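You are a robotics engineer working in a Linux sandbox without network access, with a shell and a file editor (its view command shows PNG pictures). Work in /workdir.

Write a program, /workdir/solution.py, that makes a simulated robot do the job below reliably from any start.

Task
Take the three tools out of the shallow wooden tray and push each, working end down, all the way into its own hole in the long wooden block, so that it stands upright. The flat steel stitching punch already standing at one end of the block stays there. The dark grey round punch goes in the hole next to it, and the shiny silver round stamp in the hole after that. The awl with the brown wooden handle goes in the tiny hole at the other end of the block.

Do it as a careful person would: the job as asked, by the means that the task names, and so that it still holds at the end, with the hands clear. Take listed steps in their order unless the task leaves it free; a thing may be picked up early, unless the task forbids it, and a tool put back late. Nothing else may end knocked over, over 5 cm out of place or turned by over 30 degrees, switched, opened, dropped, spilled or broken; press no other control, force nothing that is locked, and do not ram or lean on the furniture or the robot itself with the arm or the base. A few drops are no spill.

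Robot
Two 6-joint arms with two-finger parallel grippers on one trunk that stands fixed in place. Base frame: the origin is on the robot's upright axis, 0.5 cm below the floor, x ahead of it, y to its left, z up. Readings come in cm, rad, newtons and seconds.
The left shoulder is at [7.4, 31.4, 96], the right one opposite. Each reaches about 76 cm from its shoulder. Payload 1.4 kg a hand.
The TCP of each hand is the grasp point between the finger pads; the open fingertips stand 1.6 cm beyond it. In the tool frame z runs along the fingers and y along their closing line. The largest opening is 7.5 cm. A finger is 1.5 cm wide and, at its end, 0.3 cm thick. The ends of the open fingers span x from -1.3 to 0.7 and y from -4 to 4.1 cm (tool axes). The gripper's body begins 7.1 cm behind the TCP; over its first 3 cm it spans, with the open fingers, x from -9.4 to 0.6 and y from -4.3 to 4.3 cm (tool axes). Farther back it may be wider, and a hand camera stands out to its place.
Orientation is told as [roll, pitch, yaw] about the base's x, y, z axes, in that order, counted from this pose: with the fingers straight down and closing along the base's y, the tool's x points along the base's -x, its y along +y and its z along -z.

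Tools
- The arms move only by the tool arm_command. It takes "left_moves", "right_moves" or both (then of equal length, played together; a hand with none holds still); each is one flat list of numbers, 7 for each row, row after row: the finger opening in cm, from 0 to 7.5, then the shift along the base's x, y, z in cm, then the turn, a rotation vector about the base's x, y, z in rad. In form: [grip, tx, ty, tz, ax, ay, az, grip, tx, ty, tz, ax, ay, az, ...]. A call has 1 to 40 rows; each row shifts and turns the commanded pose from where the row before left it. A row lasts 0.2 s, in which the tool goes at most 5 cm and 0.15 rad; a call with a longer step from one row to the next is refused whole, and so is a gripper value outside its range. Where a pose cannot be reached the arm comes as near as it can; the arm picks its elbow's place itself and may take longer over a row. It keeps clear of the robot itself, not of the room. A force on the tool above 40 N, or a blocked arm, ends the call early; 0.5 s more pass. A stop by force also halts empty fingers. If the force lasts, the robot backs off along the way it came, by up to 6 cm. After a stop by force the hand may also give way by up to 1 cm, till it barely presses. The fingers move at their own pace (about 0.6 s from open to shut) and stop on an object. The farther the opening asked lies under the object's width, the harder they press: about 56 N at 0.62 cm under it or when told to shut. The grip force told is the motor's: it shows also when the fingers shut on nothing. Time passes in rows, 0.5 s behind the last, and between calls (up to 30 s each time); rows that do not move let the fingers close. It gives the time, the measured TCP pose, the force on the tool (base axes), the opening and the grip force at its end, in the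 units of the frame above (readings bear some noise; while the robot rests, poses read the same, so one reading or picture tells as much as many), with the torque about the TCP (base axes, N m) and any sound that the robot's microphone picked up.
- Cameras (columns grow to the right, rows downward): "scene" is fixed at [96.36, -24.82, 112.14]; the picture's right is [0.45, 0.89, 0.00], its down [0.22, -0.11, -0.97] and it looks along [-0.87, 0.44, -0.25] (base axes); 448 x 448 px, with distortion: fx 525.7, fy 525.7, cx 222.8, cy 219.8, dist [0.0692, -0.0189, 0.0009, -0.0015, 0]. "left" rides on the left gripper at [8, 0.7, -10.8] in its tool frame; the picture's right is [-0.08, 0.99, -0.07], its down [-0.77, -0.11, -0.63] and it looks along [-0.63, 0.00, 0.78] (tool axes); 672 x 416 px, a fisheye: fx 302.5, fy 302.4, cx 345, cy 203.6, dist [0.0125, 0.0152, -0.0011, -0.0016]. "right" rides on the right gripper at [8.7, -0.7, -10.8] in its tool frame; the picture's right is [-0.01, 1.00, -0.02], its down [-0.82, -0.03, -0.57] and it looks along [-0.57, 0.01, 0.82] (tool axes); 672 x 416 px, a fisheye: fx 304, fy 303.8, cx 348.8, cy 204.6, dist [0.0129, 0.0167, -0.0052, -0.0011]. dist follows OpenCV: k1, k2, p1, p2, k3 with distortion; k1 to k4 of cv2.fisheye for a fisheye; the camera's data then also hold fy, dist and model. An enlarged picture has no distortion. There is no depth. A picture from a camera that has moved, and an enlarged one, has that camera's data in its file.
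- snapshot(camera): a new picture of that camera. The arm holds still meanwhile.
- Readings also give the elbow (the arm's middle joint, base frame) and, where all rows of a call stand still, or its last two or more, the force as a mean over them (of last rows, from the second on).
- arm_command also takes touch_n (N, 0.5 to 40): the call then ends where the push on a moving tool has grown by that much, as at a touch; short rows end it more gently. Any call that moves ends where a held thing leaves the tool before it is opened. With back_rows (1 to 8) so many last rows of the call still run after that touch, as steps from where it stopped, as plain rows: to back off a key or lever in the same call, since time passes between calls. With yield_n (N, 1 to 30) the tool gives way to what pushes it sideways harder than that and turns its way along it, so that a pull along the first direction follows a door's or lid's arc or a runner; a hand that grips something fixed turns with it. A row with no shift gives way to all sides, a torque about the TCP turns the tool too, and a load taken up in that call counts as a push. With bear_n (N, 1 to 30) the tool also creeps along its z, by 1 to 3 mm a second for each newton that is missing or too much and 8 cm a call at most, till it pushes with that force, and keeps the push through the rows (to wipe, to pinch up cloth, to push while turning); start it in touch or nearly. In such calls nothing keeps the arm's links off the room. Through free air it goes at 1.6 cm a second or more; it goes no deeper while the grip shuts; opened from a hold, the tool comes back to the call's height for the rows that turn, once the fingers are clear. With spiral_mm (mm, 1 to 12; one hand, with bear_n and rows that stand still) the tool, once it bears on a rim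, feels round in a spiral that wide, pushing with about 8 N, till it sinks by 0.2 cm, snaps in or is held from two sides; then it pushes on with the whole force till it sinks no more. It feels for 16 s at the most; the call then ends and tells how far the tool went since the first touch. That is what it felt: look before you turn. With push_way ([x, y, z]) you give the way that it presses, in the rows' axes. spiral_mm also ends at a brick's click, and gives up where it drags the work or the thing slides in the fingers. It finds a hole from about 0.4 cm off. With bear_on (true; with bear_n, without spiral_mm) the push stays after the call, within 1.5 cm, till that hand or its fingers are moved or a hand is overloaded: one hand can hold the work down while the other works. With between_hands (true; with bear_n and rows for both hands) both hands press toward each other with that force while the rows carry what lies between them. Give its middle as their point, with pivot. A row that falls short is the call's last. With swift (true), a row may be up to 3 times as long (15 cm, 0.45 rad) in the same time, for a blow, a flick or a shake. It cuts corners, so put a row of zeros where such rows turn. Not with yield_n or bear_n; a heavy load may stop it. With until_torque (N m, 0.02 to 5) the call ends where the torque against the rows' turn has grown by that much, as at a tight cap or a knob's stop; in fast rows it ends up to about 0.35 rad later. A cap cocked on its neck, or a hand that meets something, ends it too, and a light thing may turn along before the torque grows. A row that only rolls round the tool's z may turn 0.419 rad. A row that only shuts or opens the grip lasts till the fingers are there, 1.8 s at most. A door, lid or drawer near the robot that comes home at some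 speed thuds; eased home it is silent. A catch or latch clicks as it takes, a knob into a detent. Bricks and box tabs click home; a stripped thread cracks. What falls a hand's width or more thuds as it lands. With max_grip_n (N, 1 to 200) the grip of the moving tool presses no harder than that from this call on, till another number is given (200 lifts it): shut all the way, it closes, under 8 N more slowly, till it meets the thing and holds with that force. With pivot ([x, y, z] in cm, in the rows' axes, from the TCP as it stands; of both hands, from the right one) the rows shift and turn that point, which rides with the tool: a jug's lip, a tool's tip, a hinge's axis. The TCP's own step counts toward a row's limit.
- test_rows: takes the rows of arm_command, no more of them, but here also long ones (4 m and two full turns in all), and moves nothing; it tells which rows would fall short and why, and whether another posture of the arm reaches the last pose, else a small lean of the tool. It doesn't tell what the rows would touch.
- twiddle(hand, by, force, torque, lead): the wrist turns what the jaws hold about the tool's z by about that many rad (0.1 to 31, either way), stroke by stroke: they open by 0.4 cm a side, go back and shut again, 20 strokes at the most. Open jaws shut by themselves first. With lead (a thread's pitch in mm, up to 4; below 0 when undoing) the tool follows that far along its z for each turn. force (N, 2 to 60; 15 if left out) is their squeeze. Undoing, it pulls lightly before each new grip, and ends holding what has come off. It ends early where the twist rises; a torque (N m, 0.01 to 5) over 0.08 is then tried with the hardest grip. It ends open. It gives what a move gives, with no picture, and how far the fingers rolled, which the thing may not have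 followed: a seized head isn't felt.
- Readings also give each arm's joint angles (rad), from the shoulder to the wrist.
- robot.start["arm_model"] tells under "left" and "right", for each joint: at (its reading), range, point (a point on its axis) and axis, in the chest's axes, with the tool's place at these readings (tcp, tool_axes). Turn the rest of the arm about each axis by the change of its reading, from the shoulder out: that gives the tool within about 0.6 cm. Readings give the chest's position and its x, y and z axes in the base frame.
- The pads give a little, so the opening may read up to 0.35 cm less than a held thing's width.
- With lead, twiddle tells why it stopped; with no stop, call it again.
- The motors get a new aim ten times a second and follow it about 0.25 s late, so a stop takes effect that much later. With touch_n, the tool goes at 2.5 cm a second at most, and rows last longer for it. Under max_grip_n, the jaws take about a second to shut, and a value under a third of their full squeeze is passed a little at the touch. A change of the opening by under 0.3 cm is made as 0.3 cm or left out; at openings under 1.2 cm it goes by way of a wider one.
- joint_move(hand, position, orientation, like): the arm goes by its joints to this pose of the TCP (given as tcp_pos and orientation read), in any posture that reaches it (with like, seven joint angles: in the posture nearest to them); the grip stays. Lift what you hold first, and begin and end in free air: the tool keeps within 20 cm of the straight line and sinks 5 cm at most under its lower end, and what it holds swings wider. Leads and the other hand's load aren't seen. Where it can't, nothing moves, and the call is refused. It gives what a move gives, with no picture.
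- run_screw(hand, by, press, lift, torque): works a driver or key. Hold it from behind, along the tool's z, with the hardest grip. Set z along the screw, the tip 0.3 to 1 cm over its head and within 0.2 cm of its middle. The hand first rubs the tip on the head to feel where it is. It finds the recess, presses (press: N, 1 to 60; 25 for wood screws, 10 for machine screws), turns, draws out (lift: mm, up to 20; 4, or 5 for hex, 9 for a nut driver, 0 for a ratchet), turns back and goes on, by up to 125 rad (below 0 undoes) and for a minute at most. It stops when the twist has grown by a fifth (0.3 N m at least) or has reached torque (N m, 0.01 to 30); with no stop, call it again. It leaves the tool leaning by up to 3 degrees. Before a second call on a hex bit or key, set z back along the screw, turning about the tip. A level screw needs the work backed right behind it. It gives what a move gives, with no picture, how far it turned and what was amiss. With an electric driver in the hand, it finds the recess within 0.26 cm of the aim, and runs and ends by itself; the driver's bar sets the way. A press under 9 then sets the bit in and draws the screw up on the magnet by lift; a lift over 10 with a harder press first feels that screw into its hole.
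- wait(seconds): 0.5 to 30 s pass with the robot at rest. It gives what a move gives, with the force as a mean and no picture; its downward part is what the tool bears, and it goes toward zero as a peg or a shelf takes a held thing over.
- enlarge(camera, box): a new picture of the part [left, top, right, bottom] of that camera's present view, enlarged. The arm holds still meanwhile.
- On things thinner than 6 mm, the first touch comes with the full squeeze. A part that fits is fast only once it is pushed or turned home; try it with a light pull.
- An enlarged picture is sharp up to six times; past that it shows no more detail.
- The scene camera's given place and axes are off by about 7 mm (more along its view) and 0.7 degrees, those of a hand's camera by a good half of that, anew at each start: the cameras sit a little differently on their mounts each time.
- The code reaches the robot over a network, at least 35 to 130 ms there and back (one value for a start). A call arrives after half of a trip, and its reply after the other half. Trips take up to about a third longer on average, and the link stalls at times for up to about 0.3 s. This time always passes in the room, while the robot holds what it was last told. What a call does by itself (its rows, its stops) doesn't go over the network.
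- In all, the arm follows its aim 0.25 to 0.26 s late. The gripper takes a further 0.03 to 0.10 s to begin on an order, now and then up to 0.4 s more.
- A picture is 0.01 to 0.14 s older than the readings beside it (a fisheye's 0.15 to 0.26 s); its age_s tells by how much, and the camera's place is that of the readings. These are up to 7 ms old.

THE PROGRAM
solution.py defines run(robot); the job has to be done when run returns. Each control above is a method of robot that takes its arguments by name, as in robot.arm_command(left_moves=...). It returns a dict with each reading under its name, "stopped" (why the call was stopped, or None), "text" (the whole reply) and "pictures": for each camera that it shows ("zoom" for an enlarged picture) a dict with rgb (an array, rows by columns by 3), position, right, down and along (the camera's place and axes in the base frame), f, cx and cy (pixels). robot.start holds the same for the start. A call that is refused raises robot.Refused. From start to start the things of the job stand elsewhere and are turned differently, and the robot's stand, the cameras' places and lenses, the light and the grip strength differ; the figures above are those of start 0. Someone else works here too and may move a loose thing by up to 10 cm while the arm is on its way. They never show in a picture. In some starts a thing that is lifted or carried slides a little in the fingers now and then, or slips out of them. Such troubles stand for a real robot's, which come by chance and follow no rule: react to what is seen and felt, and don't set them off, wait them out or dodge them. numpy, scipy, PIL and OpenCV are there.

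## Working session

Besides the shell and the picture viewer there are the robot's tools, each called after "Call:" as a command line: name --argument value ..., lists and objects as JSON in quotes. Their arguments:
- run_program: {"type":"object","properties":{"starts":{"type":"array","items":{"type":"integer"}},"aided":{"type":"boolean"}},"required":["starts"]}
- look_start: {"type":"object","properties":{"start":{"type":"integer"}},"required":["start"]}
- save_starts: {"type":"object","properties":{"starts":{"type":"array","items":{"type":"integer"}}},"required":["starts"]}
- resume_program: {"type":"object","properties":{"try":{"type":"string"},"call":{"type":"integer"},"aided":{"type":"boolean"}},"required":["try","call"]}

Start 0 reads:
time_s: 0.0
left_tcp_pos: [22.38, 50.1, 100.25]
left_orientation: [0.012, 0.002, 0.004]
left_wrist_force: [0.1, 0.4, -1.0]
left_wrist_torque: [0.01, -0.03, 0.02]
left_finger_gap: 7.5
left_grip_force: 0.0
left_joint angles: [-0.763, 0.061, 0.0, 1.674, 1.4, 1.581, -0.761]
left_elbow: [8.58, 32.5, 122.4]
right_tcp_pos: [27.0, -3.6, 100.38]
right_orientation: [0.001, 0.002, 0.002]
right_wrist_force: [0.2, -0.5, -0.3]
right_wrist_torque: [0.02, -0.01, -0.01]
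right_finger_gap: 7.5
right_grip_force: 0.1
right_joint angles: [0.805, 0.375, 0.0, 1.281, 1.484, 1.569, 0.803]
right_elbow: [14.11, -21.61, 120.59]
chest position: [0.01, 0.01, 95.98]
chest axes: [[1.0, 0.0, 0.0], [0.0, 1.0, 0.0], [0.0, 0.0, 1.0]]
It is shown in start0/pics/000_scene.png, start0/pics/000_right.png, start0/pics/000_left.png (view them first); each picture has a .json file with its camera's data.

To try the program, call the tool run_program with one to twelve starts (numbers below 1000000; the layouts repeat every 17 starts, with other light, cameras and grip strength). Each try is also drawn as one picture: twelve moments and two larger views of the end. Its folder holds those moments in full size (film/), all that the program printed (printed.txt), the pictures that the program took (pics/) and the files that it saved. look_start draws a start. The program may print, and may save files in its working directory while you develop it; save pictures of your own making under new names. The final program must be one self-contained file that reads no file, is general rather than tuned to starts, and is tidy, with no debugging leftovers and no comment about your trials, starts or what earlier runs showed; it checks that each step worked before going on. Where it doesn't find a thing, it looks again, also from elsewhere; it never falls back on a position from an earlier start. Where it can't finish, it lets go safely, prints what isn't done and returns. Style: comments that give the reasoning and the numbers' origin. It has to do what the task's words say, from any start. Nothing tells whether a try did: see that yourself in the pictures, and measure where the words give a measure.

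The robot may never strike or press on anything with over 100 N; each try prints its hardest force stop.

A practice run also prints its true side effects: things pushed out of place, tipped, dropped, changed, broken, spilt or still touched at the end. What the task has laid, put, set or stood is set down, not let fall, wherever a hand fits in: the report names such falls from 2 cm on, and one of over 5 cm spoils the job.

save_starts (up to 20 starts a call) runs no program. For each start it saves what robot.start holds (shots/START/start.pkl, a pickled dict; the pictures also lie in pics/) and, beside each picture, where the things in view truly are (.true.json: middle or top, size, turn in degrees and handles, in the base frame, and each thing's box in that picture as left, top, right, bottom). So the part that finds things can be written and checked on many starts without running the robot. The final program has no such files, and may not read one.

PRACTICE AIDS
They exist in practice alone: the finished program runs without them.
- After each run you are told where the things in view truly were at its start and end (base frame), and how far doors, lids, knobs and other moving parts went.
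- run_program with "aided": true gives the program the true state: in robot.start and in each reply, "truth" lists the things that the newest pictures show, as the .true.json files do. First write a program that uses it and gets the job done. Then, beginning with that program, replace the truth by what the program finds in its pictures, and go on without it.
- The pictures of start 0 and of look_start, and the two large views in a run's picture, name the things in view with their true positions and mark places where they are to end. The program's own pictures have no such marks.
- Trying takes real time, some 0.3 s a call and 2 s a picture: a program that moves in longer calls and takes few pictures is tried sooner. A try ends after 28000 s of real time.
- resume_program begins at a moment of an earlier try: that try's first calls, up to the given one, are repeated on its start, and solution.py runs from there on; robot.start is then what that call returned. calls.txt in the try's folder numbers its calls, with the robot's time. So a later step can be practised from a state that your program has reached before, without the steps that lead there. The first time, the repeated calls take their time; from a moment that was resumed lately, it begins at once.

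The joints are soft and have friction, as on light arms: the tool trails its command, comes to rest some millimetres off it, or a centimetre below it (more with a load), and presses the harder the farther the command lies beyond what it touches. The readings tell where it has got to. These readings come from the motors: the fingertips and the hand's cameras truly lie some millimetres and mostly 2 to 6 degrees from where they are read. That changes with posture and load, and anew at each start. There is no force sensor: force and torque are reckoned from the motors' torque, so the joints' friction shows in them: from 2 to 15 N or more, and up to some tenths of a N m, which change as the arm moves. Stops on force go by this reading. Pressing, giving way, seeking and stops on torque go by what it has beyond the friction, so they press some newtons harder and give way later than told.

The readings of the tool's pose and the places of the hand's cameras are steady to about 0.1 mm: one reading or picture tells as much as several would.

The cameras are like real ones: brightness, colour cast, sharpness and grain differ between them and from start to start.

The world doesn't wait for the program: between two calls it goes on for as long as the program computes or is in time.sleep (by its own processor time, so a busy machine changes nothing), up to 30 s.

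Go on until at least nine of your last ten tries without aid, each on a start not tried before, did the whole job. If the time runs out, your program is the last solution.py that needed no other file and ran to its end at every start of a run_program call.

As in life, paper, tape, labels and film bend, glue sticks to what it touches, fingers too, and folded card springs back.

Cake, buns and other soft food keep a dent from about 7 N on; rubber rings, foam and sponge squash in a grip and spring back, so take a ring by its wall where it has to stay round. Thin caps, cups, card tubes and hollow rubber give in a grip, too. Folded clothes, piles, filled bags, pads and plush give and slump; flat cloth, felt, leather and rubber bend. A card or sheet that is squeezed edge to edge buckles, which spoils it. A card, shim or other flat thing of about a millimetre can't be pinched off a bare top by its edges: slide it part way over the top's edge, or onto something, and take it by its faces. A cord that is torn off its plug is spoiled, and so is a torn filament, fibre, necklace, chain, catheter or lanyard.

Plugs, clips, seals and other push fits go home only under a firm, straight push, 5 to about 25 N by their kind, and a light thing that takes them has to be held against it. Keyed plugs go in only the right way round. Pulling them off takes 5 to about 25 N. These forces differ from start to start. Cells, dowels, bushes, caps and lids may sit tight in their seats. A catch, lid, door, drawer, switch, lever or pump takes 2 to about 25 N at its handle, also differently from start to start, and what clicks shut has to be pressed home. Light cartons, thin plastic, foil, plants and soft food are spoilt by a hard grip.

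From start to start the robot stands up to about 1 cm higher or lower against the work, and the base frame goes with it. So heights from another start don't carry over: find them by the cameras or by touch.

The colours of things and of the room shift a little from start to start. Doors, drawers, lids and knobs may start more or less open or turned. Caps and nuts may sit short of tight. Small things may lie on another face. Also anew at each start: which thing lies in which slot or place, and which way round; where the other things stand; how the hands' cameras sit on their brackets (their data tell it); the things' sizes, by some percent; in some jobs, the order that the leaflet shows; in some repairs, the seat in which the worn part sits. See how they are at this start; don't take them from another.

```bash
cd /workdir && ls -laR . | head -50 && cat start0/pics/*.json; nproc; free -g; python3 -c "import cv2, numpy, scipy; print(cv2.__version__, numpy.__version__, scipy.__version__)"; pip list 2>/dev/null
```

```text
.:
total 16
drwxr-xr-x  4 agent agent 4096 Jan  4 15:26 .
drwxr-xr-x 22 root  root  4096 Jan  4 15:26 ..
drwxr-xr-x  2 agent agent 4096 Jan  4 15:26 pics
drwxr-xr-x  3 agent agent 4096 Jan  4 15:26 start0

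./pics:
total 8
drwxr-xr-x 2 agent agent 4096 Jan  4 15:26 .
drwxr-xr-x 4 agent agent 4096 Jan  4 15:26 ..

./start0:
total 12
drwxr-xr-x 3 agent agent 4096 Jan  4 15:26 .
drwxr-xr-x 4 agent agent 4096 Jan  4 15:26 ..
drwxr-xr-x 2 agent agent 4096 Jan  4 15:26 pics

./start0/pics:
total 1020
drwxr-xr-x 2 agent agent   4096 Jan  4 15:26 .
drwxr-xr-x 3 agent agent   4096 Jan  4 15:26 ..
-rw-r--r-- 1 agent agent    273 Jan  1  1970 000_left.json
-rw-r--r-- 1 agent agent 381895 Jan  1  1970 000_left.png
-rw-r--r-- 1 agent agent    271 Jan  1  1970 000_right.json
-rw-r--r-- 1 agent agent 395577 Jan  1  1970 000_right.png
-rw-r--r-- 1 agent agent    274 Jan  1  1970 000_scene.json
-rw-r--r-- 1 agent agent 241560 Jan  1  1970 000_scene.png
{"position": [14.34, 50.63, 110.98], "right": [0.0775, 0.9936, 0.0834], "down": [0.7734, -0.1126, 0.6239], "along": [0.6292, 0.0161, -0.7771], "f": 302.5, "cx": 345.0, "cy": 203.6, "fy": 302.4, "dist": [0.0125, 0.0152, -0.0011, -0.0016], "model": "fisheye", "age_s": 0.241}{"position": [18.3, -4.32, 111.35], "right": [0.0107, 0.9996, 0.0261], "down": [0.8223, -0.0237, 0.5687], "along": [0.569, 0.0155, -0.8222], "f": 304.0, "cx": 348.8, "cy": 204.6, "fy": 303.8, "dist": [0.0129, 0.0167, -0.0052, -0.0011], "model": "fisheye", "age_s": 0.199}{"position": [96.36, -24.82, 112.14], "right": [0.4505, 0.8928, 0.0], "down": [0.2201, -0.111, -0.9691], "along": [-0.8652, 0.4366, -0.2465], "f": 525.7, "cx": 222.8, "cy": 219.8, "fy": 525.7, "dist": [0.0692, -0.0189, 0.0009, -0.0015, 0], "model": "radial", "age_s": 0.047}2
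               total        used        free      shared  buff/cache   available
Mem:               3           0           3           0           0           3
Swap:              0           0           0
4.12.0 2.3.5 1.16.1
```

View /workdir/start0/pics/000_scene.png

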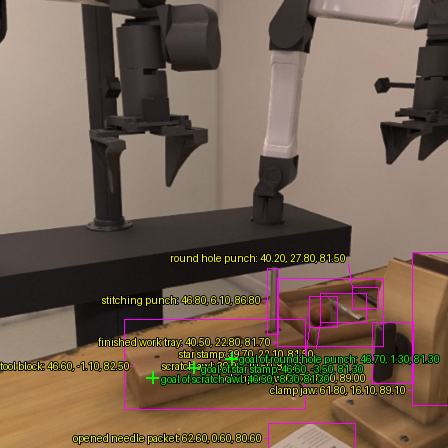

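View /workdir/start0/pics/000_right.png

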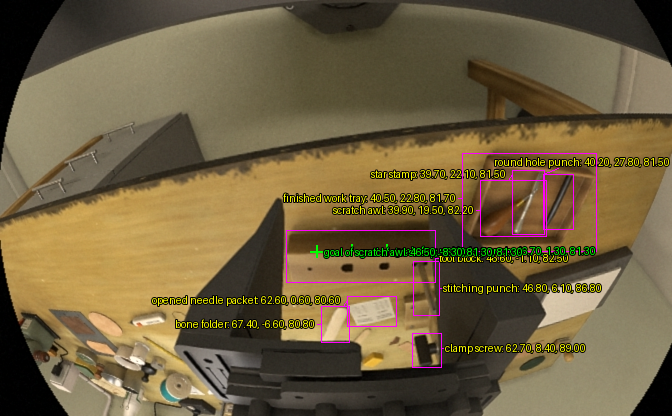

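View /workdir/start0/pics/000_left.png

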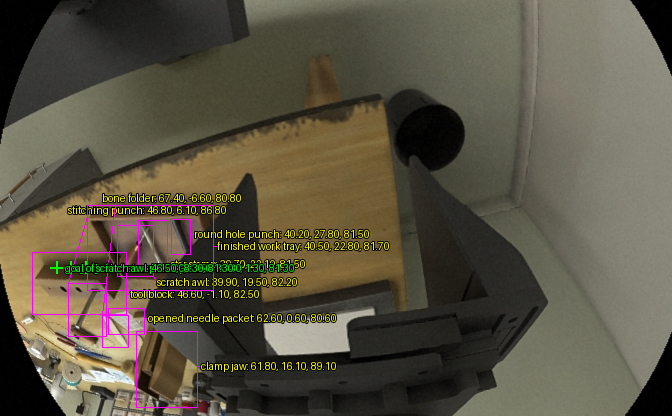

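Call:
save_starts --starts '[0,1,2,3,4,5,6,7,8,9,10,11,12,13,14,15,16]'

```text
shots/0: start.pkl, pics/000_scene.true.json, pics/000_right.true.json, pics/000_left.true.json
shots/1: start.pkl, pics/000_scene.true.json, pics/000_right.true.json, pics/000_left.true.json
shots/2: start.pkl, pics/000_scene.true.json, pics/000_right.true.json, pics/000_left.true.json
shots/3: start.pkl, pics/000_scene.true.json, pics/000_right.true.json, pics/000_left.true.json
shots/4: start.pkl, pics/000_scene.true.json, pics/000_right.true.json, pics/000_left.true.json
shots/5: start.pkl, pics/000_scene.true.json, pics/000_right.true.json, pics/000_left.true.json
shots/6: start.pkl, pics/000_scene.true.json, pics/000_right.true.json, pics/000_left.true.json
shots/7: start.pkl, pics/000_scene.true.json, pics/000_right.true.json, pics/000_left.true.json
shots/8: start.pkl, pics/000_scene.true.json, pics/000_right.true.json, pics/000_left.true.json
shots/9: start.pkl, pics/000_scene.true.json, pics/000_right.true.json, pics/000_left.true.json
shots/10: start.pkl, pics/000_scene.true.json, pics/000_right.true.json, pics/000_left.true.json
shots/11: start.pkl, pics/000_scene.true.json, pics/000_right.true.json, pics/000_left.true.json
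shots/12: start.pkl, pics/000_scene.true.json, pics/000_right.true.json, pics/000_left.true.json
shots/13: start.pkl, pics/000_scene.true.json, pics/000_right.true.json, pics/000_left.true.json
shots/14: start.pkl, pics/000_scene.true.json, pics/000_right.true.json, pics/000_left.true.json
shots/15: start.pkl, pics/000_scene.true.json, pics/000_right.true.json, pics/000_left.true.json
shots/16: start.pkl, pics/000_scene.true.json, pics/000_right.true.json, pics/000_left.true.json
```

```bash
cd /workdir && ls shots/0/pics; cat shots/0/pics/000_right.true.json; echo; python3 -c "
import pickle
d=pickle.load(open('shots/0/start.pkl','rb'))
for k,v in d.items():
    if k=='pictures':
        for c,p in v.items():
            print(c,{kk:(vv.shape if kk=='rgb' else vv) for kk,vv in p.items()})
    else: print(k,repr(v))
"
```

```text
000_left.json
000_left.png
000_left.true.json
000_right.json
000_right.png
000_right.true.json
000_scene.json
000_scene.png
000_scene.true.json
{"time_s": 0.0, "things": [{"name": "round hole punch", "centre": [40.2, 27.8, 81.5], "size": [1.0, 1.0, 10.0], "yaw": -96.0, "tilt": 90, "foot_top_z": [81.0, 82.0], "box": [543, 174, 573, 229]}, {"name": "round hole punch hole", "top": [46.7, 1.3, 81.3], "size": [1.3, 1.3], "yaw": -91.0}, {"name": "star stamp", "centre": [39.7, 22.1, 81.5], "size": [1.2, 1.2, 10.5], "yaw": -96.0, "tilt": 91, "foot_top_z": [80.8, 82.2], "box": [512, 170, 544, 234]}, {"name": "star stamp hole", "top": [46.6, -3.5, 81.3], "size": [1.5, 1.5], "yaw": -91.0}, {"name": "scratch awl", "centre": [39.9, 19.5, 82.2], "size": [2.9, 2.9, 11.5], "yaw": 128.0, "tilt": 86, "foot_top_z": [80.4, 84.1], "box": [480, 180, 546, 236]}, {"name": "awl hole", "top": [46.5, -8.3, 81.3], "size": [0.5, 0.5], "yaw": -91.0}, {"name": "stitching punch",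 "centre": [46.8, 6.1, 86.8], "size": [1.6, 0.9, 11.0], "yaw": -99.0, "tilt": 0, "foot_top_z": [81.3, 92.3], "box": [413, 261, 439, 315]}, {"name": "tool block", "centre": [46.6, -1.1, 82.5], "size": [20.0, 5.5, 4.0], "yaw": -91.0, "tilt": 0, "foot_top_z": [80.5, 84.5], "box": [286, 230, 435, 282]}, {"name": "finished work tray", "centre": [40.5, 22.8, 81.7], "size": [18.9, 13.2, 2.4], "yaw": -96.0, "tilt": 0, "foot_top_z": [80.5, 82.8], "box": [462, 153, 596, 251]}, {"name": "clamp screw", "centre": [62.7, 8.4, 89.0], "handles": [[62.7, 7.9, 89.0]], "moves": "turns", "axis": [-0.11, 0.99, 0.0], "pivot": [62.5, 10.1, 89.0], "now": 0.0, "shut_open": [0.0, 720.0], "box": [412, 333, 441, 367]}, {"name": "opened needle packet", "centre": [62.6, 0.6, 80.6], "corners": [[66.7, -2.1, 80.5], [64.9, 4.9, 80.5], [58.5, 3.2, 80.5], [60.3, -3.7, 80.5]], "top_z": 80.7, "own_corners": [[58.5, 3.2, 80.5], [60.3, -3.7, 80.5], [66.7, -2.1, 80.5], [64.9, 4.9, 80.5]], "lies_open": 1.0, "box": [347, 296, 396, 326]}, {"name": "clamp jaw", "centre": [61.8, 16.1, 89.1], "moves": "slides", "axis": [0.11, -0.99, 0.0], "now": 0.0, "shut_open": [0.0, 0.8]}, {"name": "bone folder", "centre": [67.4, -6.6, 80.8], "size": [15.0, 2.3, 0.6], "yaw": -18.0, "tilt": 0, "foot_top_z": [80.4, 81.1], "box": [321, 306, 349, 342]}]}
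stopped None
text 'time_s: 0.0\nleft_tcp_pos: [22.38, 50.1, 100.25]\nleft_orientation: [0.012, 0.002, 0.004]\nleft_wrist_force: [0.1, 0.4, -1.0]\nleft_wrist_torque: [0.01, -0.03, 0.02]\nleft_finger_gap: 7.5\nleft_grip_force: 0.0\nleft_joint angles: [-0.763, 0.061, 0.0, 1.674, 1.4, 1.581, -0.761]\nleft_elbow: [8.58, 32.5, 122.4]\nright_tcp_pos: [27.0, -3.6, 100.38]\nright_orientation: [0.001, 0.002, 0.002]\nright_wrist_force: [0.2, -0.5, -0.3]\nright_wrist_torque: [0.02, -0.01, -0.01]\nright_finger_gap: 7.5\nright_grip_force: 0.1\nright_joint angles: [0.805, 0.375, 0.0, 1.281, 1.484, 1.569, 0.803]\nright_elbow: [14.11, -21.61, 120.59]\nchest position: [0.01, 0.01, 95.98]\nchest axes: [[1.0, 0.0, 0.0], [0.0, 1.0, 0.0], [0.0, 0.0, 1.0]]'
time_s 0.0
left_tcp_pos [22.38, 50.1, 100.25]
left_orientation [0.012, 0.002, 0.004]
left_wrist_force [0.1, 0.4, -1.0]
left_wrist_torque [0.01, -0.03, 0.02]
left_finger_gap 7.5
left_grip_force 0.0
left_joint angles [-0.763, 0.061, 0.0, 1.674, 1.4, 1.581, -0.761]
left_elbow [8.58, 32.5, 122.4]
right_tcp_pos [27.0, -3.6, 100.38]
right_orientation [0.001, 0.002, 0.002]
right_wrist_force [0.2, -0.5, -0.3]
right_wrist_torque [0.02, -0.01, -0.01]
right_finger_gap 7.5
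right_grip_force 0.1
right_joint angles [0.805, 0.375, 0.0, 1.281, 1.484, 1.569, 0.803]
right_elbow [14.11, -21.61, 120.59]
chest position [0.01, 0.01, 95.98]
chest axes [[1.0, 0.0, 0.0], [0.0, 1.0, 0.0], [0.0, 0.0, 1.0]]
scene {'position': array([ 96.36, -24.82, 112.14]), 'right': array([0.4505, 0.8928, 0.    ]), 'down': array([ 0.2201, -0.111 , -0.9691]), 'along': array([-0.8652,  0.4366, -0.2465]), 'f': 525.7, 'cx': 222.8, 'cy': 219.8, 'fy': 525.7, 'dist': array([ 0.0692, -0.0189,  0.0009, -0.0015,  0.    ]), 'model': 'radial', 'age_s': 0.047, 'rgb': (448, 448, 3)}
right {'position': array([ 18.3 ,  -4.32, 111.35]), 'right': array([0.0107, 0.9996, 0.0261]), 'down': array([ 0.8223, -0.0237,  0.5687]), 'along': array([ 0.569 ,  0.0155, -0.8222]), 'f': 304.0, 'cx': 348.8, 'cy': 204.6, 'fy': 303.8, 'dist': array([ 0.0129,  0.0167, -0.0052, -0.0011]), 'model': 'fisheye', 'age_s': 0.199, 'rgb': (416, 672, 3)}
left {'position': array([ 14.34,  50.63, 110.98]), 'right': array([0.0775, 0.9936, 0.0834]), 'down': array([ 0.7734, -0.1126,  0.6239]), 'along': array([ 0.6292,  0.0161, -0.7771]), 'f': 302.5, 'cx': 345.0, 'cy': 203.6, 'fy': 302.4, 'dist': array([ 0.0125,  0.0152, -0.0011, -0.0016]), 'model': 'fisheye', 'age_s': 0.241, 'rgb': (416, 672, 3)}
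arm_model {'left': {'at': [-0.76323, 0.06021, 0.0, 1.67395, 1.39993, 1.58144, -0.76044], 'range': [[-2.58309, 3.01942], [-1.53589, 2.05949], [0.0, 0.0], [0.03491, 3.05433], [-1.53589, 1.53589], [0.03491, 3.10669], [-2.05949, 2.05949]], 'point': [[6.0, 30.0, -4.09], [7.45, 31.38, 0.0], [7.45, 31.38, 0.0], [8.6, 32.48, 26.35], [26.77, 49.86, 28.29], [29.66, 52.63, 20.92], [26.8, 49.95, 17.36]], 'axis': [[0.0, 0.0, -1.0], [-0.6912, 0.7226, 0.0], [0.0, 0.0, 0.0], [-0.6912, 0.7226, 0.0], [-0.6912, 0.7226, 0.0], [0.7226, 0.6912, 0.0076], [0.0018, -0.0129, 0.9999]], 'slides': [False, False, False, False, False, False, False], 'tcp': [22.38, 50.11, 4.27], 'tool_axes': [[-1.0, -0.0028, 0.0018], [-0.0028, 0.9999, 0.0129], [-0.0018, 0.0129, -0.9999]]}, 'right': {'at': [0.8039, 0.37612, 0.0, 1.28142, 1.4837, 1.56888, 0.80215], 'range': [[-2.58309, 3.01942], [-1.53589, 2.05949], [0.0, 0.0], [0.03491, 3.05433], [-1.53589, 1.53589], [0.03491, 3.10669], [-2.05949, 2.05949]], 'point': [[6.0, -30.0, -4.09], [7.39, -28.56, 0.0], [7.39, -28.56, 0.0], [14.11, -21.58, 24.55], [31.41, -3.62, 28.41], [34.16, -0.78, 21.01], [31.41, -3.62, 17.48]], 'axis': [[0.0, 0.0, 1.0], [-0.7201, 0.6939, 0.0], [0.0, 0.0, 0.0], [-0.7201, 0.6939, 0.0], [-0.7201, 0.6939, 0.0], [-0.6939, -0.7201, -0.0004], [-0.0011, 0.0016, -1.0]], 'slides': [False, False, False, False, False, False, False], 'tcp': [27.0, -3.6, 4.39], 'tool_axes': [[-1.0, -0.0017, 0.0011], [-0.0017, 1.0, 0.0016], [-0.0011, 0.0016, -1.0]]}}
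```

```bash
cd /workdir && mkdir -p dev && cat > dev/summ.py <<'E'
import json,pickle,sys
for s in map(int,sys.argv[1:]):
    th={}
    for c in ['scene','left','right']:
        for t in json.load(open(f'shots/{s}/pics/000_{c}.true.json'))['things']:
            th.setdefault(t['name'],t)
    d=pickle.load(open(f'shots/{s}/start.pkl','rb'))
    print('== start',s,d['left_tcp_pos'],d['right_tcp_pos'],d['pictures']['scene']['position'],d['pictures']['scene']['along'], d['chest position'])
    for n,t in th.items():
        print('   ',n,t.get('centre',t.get('top')),t.get('size'),t.get('yaw'),t.get('tilt'),t.get('foot_top_z'))
E
python3 dev/summ.py $(seq 0 16)
python3 - <<'E'
from PIL import Image
for c,w,h in [('scene',448,448)]:
    im=Image.new('RGB',(w*4,h*3))
    for s in range(12):
        im.paste(Image.open(f'/workdir/shots/{s}/pics/000_{c}.png'),(s%4*w,s//4*h))
    im.save('/workdir/dev/m_scene.png')
for c,w,h in [('right',672,416),('left',672,416)]:
    im=Image.new('RGB',(w*3,h*4))
    for s in range(12):
        im.paste(Image.open(f'/workdir/shots/{s}/pics/000_{c}.png'),(s%3*w,s//3*h))
    im.save(f'/workdir/dev/m_{c}.png')
E
```

```text
== start 0 [22.38, 50.1, 100.25] [27.0, -3.6, 100.38] [ 96.36 -24.82 112.14] [-0.8652  0.4366 -0.2465] [0.01, 0.01, 95.98]
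    round hole punch [40.2, 27.8, 81.5] [1.0, 1.0, 10.0] -96.0 90 [81.0, 82.0]
    round hole punch hole [46.7, 1.3, 81.3] [1.3, 1.3] -91.0 None None
    star stamp [39.7, 22.1, 81.5] [1.2, 1.2, 10.5] -96.0 91 [80.8, 82.2]
    star stamp hole [46.6, -3.5, 81.3] [1.5, 1.5] -91.0 None None
    scratch awl [39.9, 19.5, 82.2] [2.9, 2.9, 11.5] 128.0 86 [80.4, 84.1]
    awl hole [46.5, -8.3, 81.3] [0.5, 0.5] -91.0 None None
    stitching punch [46.8, 6.1, 86.8] [1.6, 0.9, 11.0] -99.0 0 [81.3, 92.3]
    tool block [46.6, -1.1, 82.5] [20.0, 5.5, 4.0] -91.0 0 [80.5, 84.5]
    finished work tray [40.5, 22.8, 81.7] [18.9, 13.2, 2.4] -96.0 0 [80.5, 82.8]
    clamp screw [62.7, 8.4, 89.0] None None None None
    opened needle packet [62.6, 0.6, 80.6] None None None None
    clamp jaw [61.8, 16.1, 89.1] None None None None
    bone folder [67.4, -6.6, 80.8] [15.0, 2.3, 0.6] -18.0 0 [80.4, 81.1]
== start 1 [24.32, 48.49, 101.85] [26.59, -5.58, 99.2] [ 95.92 -35.89 108.8 ] [-0.824   0.5262 -0.21  ] [0.0, 0.0, 96.0]
    round hole punch [43.2, 27.2, 80.4] [1.0, 1.0, 10.0] -96.0 90 [79.9, 80.9]
    round hole punch hole [47.8, -5.3, 80.0] [1.3, 1.3] -94.0 None None
    star stamp [42.5, 20.8, 80.4] [1.2, 1.2, 10.5] -96.0 91 [79.7, 81.1]
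    star stamp hole [47.5, -10.1, 80.0] [1.5, 1.5] -94.0 None None
    scratch awl [43.5, 16.5, 81.1] [2.9, 2.9, 11.5] 6.0 87 [79.0, 83.2]
    awl hole [47.1, -14.8, 80.0] [0.5, 0.5] -94.0 None None
    stitching punch [48.2, -0.5, 85.5] [1.6, 0.9, 11.0] -98.0 0 [80.0, 91.0]
    tool block [47.7, -7.7, 81.2] [20.0, 5.5, 4.0] -94.0 0 [79.2, 83.2]
    spare harness needle [56.0, -11.8, 79.3] [5.5, 0.1, 0.1] -111.0 0 [79.2, 79.4]
    broken needle point [57.1, -4.4, 79.3] [3.9, 0.1, 0.1] -88.0 0 [79.2, 79.4]
    finished work tray [43.5, 20.6, 80.6] [21.3, 14.9, 2.7] -96.0 0 [79.2, 81.9]
    clamp screw [63.8, 9.1, 87.8] None None None None
    opened needle packet [63.2, 1.4, 79.3] None None None None
    clamp jaw [63.4, 16.9, 87.9] None None None None
    bone folder [67.5, -6.1, 79.6] [15.0, 2.3, 0.6] -21.0 0 [79.2, 79.9]
== start 2 [29.6, 41.24, 100.59] [27.78, -18.49, 100.79] [ 91.81 -56.41 115.67] [-0.7383  0.6043 -0.2997] [0.01, 0.03, 96.01]
    round hole punch [42.2, 10.5, 82.0] [1.0, 1.0, 10.0] -77.0 90 [81.5, 82.5]
    round hole punch hole [49.2, -21.6, 81.7] [1.3, 1.3] -105.0 None None
    star stamp [43.5, 4.5, 82.0] [1.2, 1.2, 10.5] -77.0 91 [81.3, 82.7]
    star stamp hole [48.0, -26.2, 81.7] [1.5, 1.5] -105.0 None None
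    scratch awl [45.3, 1.0, 82.7] [2.9, 2.9, 11.5] -179.0 87 [80.6, 84.8]
    awl hole [46.7, -30.9, 81.7] [0.5, 0.5] -105.0 None None
    stitching punch [50.5, -17.0, 87.2] [1.6, 0.9, 11.0] -115.0 0 [81.7, 92.7]
    tool block [48.6, -23.9, 82.9] [20.0, 5.5, 4.0] -105.0 0 [80.9, 84.9]
    finished work tray [44.7, 4.6, 82.2] [20.7, 14.5, 2.6] -77.0 0 [80.9, 83.5]
    spare harness needle [57.2, -16.4, 80.9] [5.5, 0.1, 0.1] -95.0 0 [80.9, 81.0]
    broken needle point [60.9, -12.1, 80.9] [4.2, 0.1, 0.1] -105.0 0 [80.9, 81.0]
    punching pad [66.4, 43.7, 84.5] [18.8, 15.1, 0.8] -91.0 0 [84.0, 84.9]
    granite slab [66.4, 43.7, 82.5] [27.4, 19.7, 3.2] -88.0 0 [80.9, 84.0]
    waxed thread [63.1, -27.9, 81.0] None None None None
== start 3 [30.01, 40.49, 99.78] [30.08, -25.34, 103.34] [  8.53 -73.1  120.51] [ 0.4716  0.812  -0.3438] [0.0, 0.01, 96.01]
    round hole punch [52.1, 5.9, 81.2] [1.0, 1.0, 10.0] -110.0 90 [80.7, 81.7]
    round hole punch hole [52.4, -23.6, 80.8] [1.3, 1.3] -73.0 None None
    star stamp [49.9, 0.1, 81.2] [1.2, 1.2, 10.5] -110.0 91 [80.5, 81.9]
    star stamp hole [53.8, -28.2, 80.8] [1.5, 1.5] -73.0 None None
    scratch awl [49.4, -3.8, 81.9] [2.9, 2.9, 11.5] 93.0 87 [80.1, 83.7]
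    awl hole [55.2, -32.8, 80.8] [0.5, 0.5] -73.0 None None
    stitching punch [51.0, -19.0, 86.3] [1.6, 0.9, 11.0] 107.0 0 [80.8, 91.8]
    tool block [53.1, -25.9, 82.0] [20.0, 5.5, 4.0] -73.0 0 [80.0, 84.0]
    finished work tray [51.0, -0.4, 81.3] [20.5, 14.4, 2.6] -110.0 0 [80.0, 82.6]
    waxed thread [64.8, -40.1, 80.2] None None None None
== start 4 [22.65, 50.4, 102.37] [26.97, -4.61, 99.38] [101.12 -18.89 125.69] [-0.8252  0.3451 -0.4472] [-0.0, -0.01, 95.99]
    round hole punch [44.3, 30.4, 80.6] [1.0, 1.0, 10.0] -74.0 90 [80.1, 81.1]
    round hole punch hole [51.5, 0.9, 80.3] [1.3, 1.3] -83.0 None None
    star stamp [45.9, 24.3, 80.6] [1.2, 1.2, 10.5] -74.0 91 [79.9, 81.3]
    star stamp hole [52.0, -3.9, 80.3] [1.5, 1.5] -83.0 None None
    scratch awl [48.1, 20.8, 81.3] [2.9, 2.9, 11.5] 107.0 87 [79.6, 83.1]
    awl hole [52.6, -8.7, 80.3] [0.5, 0.5] -83.0 None None
    stitching punch [50.9, 5.6, 85.8] [1.6, 0.9, 11.0] 101.0 0 [80.3, 91.3]
    tool block [51.7, -1.5, 81.5] [20.0, 5.5, 4.0] -83.0 0 [79.5, 83.5]
    finished work tray [47.0, 24.5, 80.8] [21.1, 14.8, 2.6] -74.0 0 [79.5, 82.1]
    spare harness needle [60.4, -16.4, 79.5] [5.5, 0.1, 0.1] -77.0 0 [79.5, 79.6]
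    clamp screw [68.3, 8.2, 88.0] None None None None
== start 5 [30.98, 12.61, 99.99] [29.82, -14.65, 100.0] [102.97 -23.71 113.99] [-0.9047  0.3158 -0.286 ] [-0.01, 0.01, 95.98]
    round hole punch [41.4, 19.2, 81.2] [1.0, 1.0, 10.0] -71.0 90 [80.7, 81.7]
    round hole punch hole [50.0, -9.3, 80.8] [1.3, 1.3] -87.0 None None
    star stamp [43.3, 13.4, 81.2] [1.2, 1.2, 10.5] -71.0 91 [80.5, 81.9]
    star stamp hole [50.3, -14.1, 80.8] [1.5, 1.5] -87.0 None None
    scratch awl [45.4, 10.1, 81.9] [2.9, 2.9, 11.5] 131.0 87 [80.1, 83.7]
    awl hole [50.6, -18.9, 80.8] [0.5, 0.5] -87.0 None None
    stitching punch [49.8, -4.5, 86.4] [1.6, 0.9, 11.0] -78.0 0 [80.9, 91.9]
    finished work tray [44.5, 13.7, 81.3] [20.3, 14.2, 2.5] -71.0 0 [80.1, 82.6]
    tool block [50.2, -11.7, 82.1] [20.0, 5.5, 4.0] -87.0 0 [80.1, 84.1]
    broken needle point [57.5, -4.6, 80.1] [4.0, 0.1, 0.1] -76.0 0 [80.1, 80.2]
    clamp jaw [64.7, 19.7, 88.7] None None None None
    clamp screw [65.4, 12.0, 88.6] None None None None
    spare harness needle [61.1, -6.7, 80.1] [5.5, 0.1, 0.1] -80.0 0 [80.1, 80.2]
    opened needle packet [65.2, 4.2, 80.1] None None None None
    leather offcut [62.4, 30.0, 80.2] [3.6, 1.7, 0.3] 50.0 0 [80.1, 80.4]
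    waxed thread [67.8, -26.2, 80.1] None None None None
== start 6 [22.94, 49.43, 100.55] [26.38, -7.08, 100.52] [ 34.07 -58.29 125.26] [ 0.0974  0.9117 -0.3991] [-0.0, -0.0, 96.01]
    round hole punch [46.2, 29.6, 81.7] [1.0, 1.0, 10.0] -80.0 90 [81.2, 82.2]
    round hole punch hole [49.6, -1.2, 81.4] [1.3, 1.3] -69.0 None None
    star stamp [47.2, 23.5, 81.7] [1.2, 1.2, 10.5] -80.0 91 [81.0, 82.4]
    star stamp hole [51.3, -5.7, 81.4] [1.5, 1.5] -69.0 None None
    scratch awl [48.8, 20.1, 82.4] [2.9, 2.9, 11.5] 178.0 87 [80.3, 84.5]
    awl hole [53.0, -10.2, 81.4] [0.5, 0.5] -69.0 None None
    stitching punch [47.9, 3.2, 86.9] [1.6, 0.9, 11.0] 117.0 0 [81.4, 92.4]
    tool block [50.4, -3.5, 82.6] [20.0, 5.5, 4.0] -69.0 0 [80.6, 84.6]
    broken needle point [60.9, -10.2, 80.6] [4.2, 0.1, 0.1] -99.0 0 [80.6, 80.7]
    finished work tray [48.4, 23.6, 81.9] [20.6, 14.5, 2.6] -80.0 0 [80.6, 83.2]
    clamp screw [67.0, 3.2, 89.1] None None None None
    opened needle packet [66.1, -4.5, 80.7] None None None None
== start 7 [28.32, 43.44, 99.38] [33.35, -24.83, 99.72] [ 86.79 -45.15 125.76] [-0.7113  0.5496 -0.4382] [0.0, -0.01, 95.99]
    round hole punch [41.1, 15.2, 80.9] [1.0, 1.0, 10.0] -92.0 90 [80.4, 81.4]
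    round hole punch hole [41.4, -15.1, 80.6] [1.3, 1.3] -99.0 None None
    star stamp [40.8, 9.0, 80.9] [1.2, 1.2, 10.5] -92.0 91 [80.2, 81.6]
    star stamp hole [40.6, -19.9, 80.6] [1.5, 1.5] -99.0 None None
    scratch awl [41.7, 5.4, 81.6] [2.9, 2.9, 11.5] 166.0 87 [79.6, 83.7]
    awl hole [39.9, -24.6, 80.6] [0.5, 0.5] -99.0 None None
    stitching punch [42.1, -10.4, 86.1] [1.6, 0.9, 11.0] 71.0 0 [80.6, 91.6]
    tool block [41.0, -17.5, 81.8] [20.0, 5.5, 4.0] -99.0 0 [79.8, 83.8]
    waxed thread [55.3, -40.8, 79.9] None None None None
    leather key fob holder [63.8, -31.7, 81.0] [8.2, 6.1, 2.4] -153.0 0 [79.8, 82.2]
    bone folder [64.6, -17.0, 80.1] [15.0, 2.3, 0.6] -30.0 0 [79.8, 80.5]
    opened needle packet [61.4, -8.9, 79.9] None None None None
    clamp screw [63.2, -1.3, 88.3] None None None None
    finished work tray [42.0, 8.9, 81.1] [20.6, 14.5, 2.6] -92.0 0 [79.8, 82.4]
    thread burner [59.2, -51.9, 80.7] [12.9, 1.9, 1.7] -29.0 0 [79.8, 81.5]
    pliers handle [66.5, -44.5, 80.3] None None None None
== start 8 [30.37, 39.14, 99.99] [31.86, -23.21, 100.15] [-24.95 -95.96 124.67] [ 0.5851  0.767  -0.2634] [0.0, -0.02, 96.01]
    round hole punch [50.5, 1.6, 81.3] [1.0, 1.0, 10.0] -77.0 90 [80.8, 81.8]
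    round hole punch hole [50.4, -26.5, 81.0] [1.3, 1.3] -77.0 None None
    star stamp [51.9, -3.9, 81.3] [1.2, 1.2, 10.5] -77.0 91 [80.6, 82.0]
    star stamp hole [51.6, -31.1, 81.0] [1.5, 1.5] -77.0 None None
    scratch awl [53.0, -6.3, 82.0] [2.9, 2.9, 11.5] 147.0 86 [80.2, 83.8]
    awl hole [52.7, -35.8, 81.0] [0.5, 0.5] -77.0 None None
    stitching punch [49.3, -21.8, 86.5] [1.6, 0.9, 11.0] 103.0 0 [81.0, 92.0]
    tool block [51.0, -28.8, 82.2] [20.0, 5.5, 4.0] -77.0 0 [80.2, 84.2]
    finished work tray [52.5, -3.0, 81.4] [18.9, 13.2, 2.4] -77.0 0 [80.2, 82.6]
    waxed thread [62.9, -42.1, 80.3] None None None None
    opened needle packet [68.9, -11.9, 80.3] None None None None
    bone folder [72.2, -20.0, 80.5] [15.0, 2.3, 0.6] -29.0 0 [80.2, 80.9]
    clamp screw [70.6, -4.3, 88.7] None None None None
== start 9 [30.2, 39.22, 99.12] [27.63, -28.16, 99.16] [ -9.02 -67.39 121.51] [ 0.6077  0.7196 -0.336 ] [-0.01, 0.0, 96.01]
    round hole punch [45.2, 4.9, 80.4] [1.0, 1.0, 10.0] -105.0 90 [79.9, 80.9]
    round hole punch hole [46.4, -24.2, 80.1] [1.3, 1.3] -73.0 None None
    star stamp [43.7, -0.9, 80.4] [1.2, 1.2, 10.5] -104.0 91 [79.7, 81.1]
    star stamp hole [47.8, -28.7, 80.1] [1.5, 1.5] -73.0 None None
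    scratch awl [43.8, -4.6, 81.1] [2.9, 2.9, 11.5] 21.0 87 [79.0, 83.2]
    awl hole [49.2, -33.3, 80.1] [0.5, 0.5] -73.0 None None
    stitching punch [44.9, -19.6, 85.6] [1.6, 0.9, 11.0] 107.0 0 [80.1, 91.1]
    tool block [47.1, -26.5, 81.3] [20.0, 5.5, 4.0] -73.0 0 [79.3, 83.3]
    finished work tray [44.8, -1.3, 80.5] [20.1, 14.1, 2.5] -105.0 0 [79.3, 81.8]
    thread burner [55.5, -49.4, 80.1] [12.9, 1.9, 1.7] -20.0 0 [79.3, 81.0]
    waxed thread [65.0, -37.6, 79.7] None None None None
    punching pad [70.2, 36.8, 82.8] [20.4, 14.7, 0.8] -92.0 0 [82.4, 83.3]
    granite slab [70.2, 36.8, 80.9] [27.0, 19.4, 3.2] -89.0 0 [79.3, 82.4]
    leather key fob holder [68.0, -28.6, 80.5] [8.2, 6.1, 2.4] -147.0 0 [79.3, 81.6]
== start 10 [23.83, 48.42, 103.33] [25.54, -9.63, 102.55] [106.44 -23.62 117.76] [-0.8653  0.3843 -0.3218] [-0.0, 0.0, 95.99]
    round hole punch [50.4, 27.8, 81.3] [1.0, 1.0, 10.0] -103.0 90 [80.8, 81.8]
    round hole punch hole [53.1, -3.5, 80.9] [1.3, 1.3] -102.0 None None
    star stamp [49.0, 21.8, 81.3] [1.2, 1.2, 10.5] -103.0 91 [80.6, 82.0]
    star stamp hole [52.1, -8.2, 80.9] [1.5, 1.5] -102.0 None None
    scratch awl [49.1, 18.0, 82.0] [2.9, 2.9, 11.5] 155.0 87 [79.9, 84.1]
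    awl hole [51.1, -12.9, 80.9] [0.5, 0.5] -102.0 None None
    stitching punch [54.1, 1.2, 86.5] [1.6, 0.9, 11.0] -102.0 0 [81.0, 92.0]
    tool block [52.6, -5.9, 82.2] [20.0, 5.5, 4.0] -102.0 0 [80.2, 84.2]
    finished work tray [50.1, 21.4, 81.5] [20.6, 14.5, 2.6] -103.0 0 [80.2, 82.7]
== start 11 [29.96, 40.37, 99.54] [32.61, -29.78, 99.76] [-135.06  -94.22  178.27] [ 0.8099  0.4453 -0.3818] [0.0, -0.0, 96.0]
    round hole punch [42.9, 8.2, 80.9] [1.0, 1.0, 10.0] -82.0 90 [80.4, 81.4]
    round hole punch hole [46.3, -23.3, 80.6] [1.3, 1.3] -73.0 None None
    star stamp [44.1, 1.6, 80.9] [1.2, 1.2, 10.5] -82.0 91 [80.2, 81.6]
    star stamp hole [47.6, -27.9, 80.6] [1.5, 1.5] -73.0 None None
    scratch awl [45.1, -1.0, 81.6] [2.9, 2.9, 11.5] 142.0 86 [79.8, 83.4]
    awl hole [49.0, -32.5, 80.6] [0.5, 0.5] -73.0 None None
    stitching punch [44.9, -18.7, 86.1] [1.6, 0.9, 11.0] 107.0 0 [80.6, 91.6]
    tool block [47.0, -25.6, 81.8] [20.0, 5.5, 4.0] -73.0 0 [79.8, 83.8]
    punching pad [64.7, 35.4, 83.2] [21.5, 14.7, 0.9] -86.0 0 [82.7, 83.6]
    waxed thread [64.7, -41.2, 79.9] None None None None
    finished work tray [44.9, 2.5, 81.0] [19.4, 13.6, 2.4] -82.0 0 [79.8, 82.3]
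    granite slab [64.7, 35.4, 81.3] [27.5, 20.9, 2.9] -83.0 0 [79.8, 82.7]
    leather key fob holder [68.4, -30.0, 81.0] [8.2, 6.1, 2.4] -146.0 0 [79.8, 82.2]
    bone folder [67.4, -15.3, 80.1] [15.0, 2.3, 0.6] -23.0 0 [79.8, 80.5]
    opened needle packet [63.2, -7.7, 79.9] None None None None
    leather offcut [60.3, 16.9, 80.0] [3.6, 1.7, 0.3] 10.0 0 [79.8, 80.1]
== start 12 [25.41, 47.46, 99.12] [26.24, -7.63, 99.29] [ -33.58 -120.66  133.07] [ 0.494   0.8332 -0.2485] [0.0, -0.02, 96.0]
    round hole punch [48.8, 22.1, 80.4] [1.0, 1.0, 10.0] -73.0 90 [79.9, 80.9]
    round hole punch hole [57.0, -6.5, 80.1] [1.3, 1.3] -67.0 None None
    star stamp [50.6, 17.2, 80.4] [1.2, 1.2, 10.5] -73.0 91 [79.7, 81.1]
    star stamp hole [58.9, -10.9, 80.1] [1.5, 1.5] -67.0 None None
    scratch awl [51.8, 14.5, 81.1] [2.9, 2.9, 11.5] 150.0 86 [79.3, 82.9]
    awl hole [60.8, -15.4, 80.1] [0.5, 0.5] -67.0 None None
    stitching punch [55.2, -2.1, 85.6] [1.6, 0.9, 11.0] -69.0 0 [80.1, 91.1]
    tool block [58.0, -8.7, 81.3] [20.0, 5.5, 4.0] -67.0 0 [79.3, 83.3]
    finished work tray [51.1, 17.7, 80.5] [18.7, 13.1, 2.3] -73.0 0 [79.3, 81.7]
== start 13 [19.1, 52.25, 100.8] [27.01, -3.43, 100.95] [ 39.1  -87.06 135.14] [-0.0374  0.9318 -0.3612] [0.0, -0.02, 95.99]
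    round hole punch [41.2, 37.7, 82.1] [1.0, 1.0, 10.0] -72.0 90 [81.6, 82.6]
    round hole punch hole [48.0, 7.2, 81.8] [1.3, 1.3] -89.0 None None
    star stamp [43.1, 31.8, 82.1] [1.2, 1.2, 10.5] -72.0 91 [81.4, 82.8]
    star stamp hole [48.1, 2.4, 81.8] [1.5, 1.5] -89.0 None None
    scratch awl [45.1, 28.6, 82.8] [2.9, 2.9, 11.5] -174.0 87 [80.7, 84.9]
    awl hole [48.1, -2.4, 81.8] [0.5, 0.5] -89.0 None None
    stitching punch [47.9, 12.0, 87.3] [1.6, 0.9, 11.0] -75.0 0 [81.8, 92.8]
    tool block [48.0, 4.8, 83.0] [20.0, 5.5, 4.0] -89.0 0 [81.0, 85.0]
    spare harness needle [58.0, -10.0, 81.1] [5.5, 0.1, 0.1] -71.0 0 [81.0, 81.1]
    finished work tray [44.2, 32.0, 82.3] [20.6, 14.5, 2.6] -72.0 0 [81.0, 83.6]
    clamp screw [64.7, 12.0, 89.5] None None None None
    opened needle packet [64.3, 4.3, 81.1] None None None None
== start 14 [24.95, 48.09, 99.78] [26.37, -6.6, 100.0] [ 14.82 -61.62 112.87] [ 0.3698  0.9012 -0.2259] [0.0, 0.0, 96.01]
    round hole punch [46.9, 24.2, 81.1] [1.0, 1.0, 10.0] -78.0 90 [80.6, 81.6]
    round hole punch hole [53.5, -4.4, 80.8] [1.3, 1.3] -85.0 None None
    star stamp [48.1, 18.1, 81.1] [1.2, 1.2, 10.5] -78.0 91 [80.4, 81.8]
    star stamp hole [54.0, -9.2, 80.8] [1.5, 1.5] -85.0 None None
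    scratch awl [49.8, 14.7, 81.8] [2.9, 2.9, 11.5] 180.0 87 [79.8, 83.9]
    awl hole [54.5, -14.0, 80.8] [0.5, 0.5] -85.0 None None
    stitching punch [53.1, 0.3, 86.3] [1.6, 0.9, 11.0] -99.0 0 [80.8, 91.8]
    tool block [53.8, -6.8, 82.0] [20.0, 5.5, 4.0] -85.0 0 [80.0, 84.0]
    finished work tray [49.3, 18.2, 81.3] [20.6, 14.5, 2.6] -78.0 0 [80.0, 82.6]
    spare harness needle [62.6, -16.0, 80.1] [5.5, 0.1, 0.1] -75.0 0 [80.0, 80.1]
== start 15 [30.43, 39.26, 99.36] [33.24, -26.43, 99.6] [-30.72 -99.32 116.97] [ 0.6139  0.7674 -0.185 ] [-0.0, -0.02, 96.0]
    round hole punch [47.1, 4.7, 80.8] [1.0, 1.0, 10.0] -101.0 90 [80.3, 81.3]
    round hole punch hole [51.3, -26.7, 80.5] [1.3, 1.3] -67.0 None None
    star stamp [46.1, -1.2, 80.8] [1.2, 1.2, 10.5] -101.0 91 [80.1, 81.5]
    star stamp hole [53.2, -31.1, 80.5] [1.5, 1.5] -67.0 None None
    scratch awl [46.4, -4.8, 81.5] [2.9, 2.9, 11.5] 25.0 87 [79.4, 83.6]
    awl hole [55.0, -35.5, 80.5] [0.5, 0.5] -67.0 None None
    stitching punch [49.5, -22.3, 86.0] [1.6, 0.9, 11.0] 127.0 0 [80.5, 91.5]
    tool block [52.2, -28.9, 81.7] [20.0, 5.5, 4.0] -67.0 0 [79.7, 83.7]
    finished work tray [47.1, -1.6, 80.9] [20.0, 14.0, 2.5] -101.0 0 [79.7, 82.2]
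    waxed thread [67.3, -30.7, 79.9] None None None None
    leather offcut [65.9, 26.1, 79.8] [3.6, 1.7, 0.3] 4.0 0 [79.7, 80.0]
    clamp jaw [65.8, 17.6, 88.3] None None None None
    punching pad [69.7, 45.5, 83.2] [20.7, 14.1, 0.8] -88.0 0 [82.8, 83.7]
    granite slab [69.7, 45.5, 81.2] [26.5, 19.8, 3.1] -85.0 0 [79.7, 82.8]
    leather key fob holder [72.1, -19.9, 80.9] [8.2, 6.1, 2.4] -143.0 0 [79.7, 82.0]
== start 16 [30.24, 39.47, 99.23] [29.29, -26.54, 99.5] [ -6.57 -70.82 109.36] [ 0.6492  0.7386 -0.1817] [0.01, 0.01, 95.96]
    round hole punch [44.9, 4.0, 80.6] [1.0, 1.0, 10.0] -96.0 90 [80.1, 81.1]
    round hole punch hole [46.5, -23.2, 80.3] [1.3, 1.3] -88.0 None None
    star stamp [44.5, -1.6, 80.6] [1.2, 1.2, 10.5] -96.0 91 [79.9, 81.3]
    star stamp hole [46.7, -28.0, 80.3] [1.5, 1.5] -88.0 None None
    scratch awl [44.7, -4.3, 81.3] [2.9, 2.9, 11.5] 128.0 86 [79.5, 83.1]
    awl hole [46.8, -32.8, 80.3] [0.5, 0.5] -88.0 None None
    stitching punch [46.3, -18.4, 85.8] [1.6, 0.9, 11.0] 92.0 0 [80.3, 91.3]
    tool block [46.6, -25.6, 81.5] [20.0, 5.5, 4.0] -88.0 0 [79.5, 83.5]
    spare harness needle [58.5, -26.8, 79.6] [5.5, 0.1, 0.1] -82.0 0 [79.5, 79.7]
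    finished work tray [45.3, -1.0, 80.7] [18.9, 13.2, 2.4] -96.0 0 [79.5, 81.9]
    waxed thread [58.4, -40.5, 79.6] None None None None
    thread burner [53.4, -52.0, 80.4] [12.9, 1.9, 1.7] -55.0 0 [79.5, 81.2]
    thread burner button [54.2, -53.1, 81.3] None None None None
    leather key fob holder [67.3, -32.8, 80.7] [8.2, 6.1, 2.4] -151.0 0 [79.5, 81.9]
    opened needle packet [64.3, -10.1, 79.6] None None None None
    bone folder [67.7, -18.1, 79.9] [15.0, 2.3, 0.6] -28.0 0 [79.5, 80.2]
```

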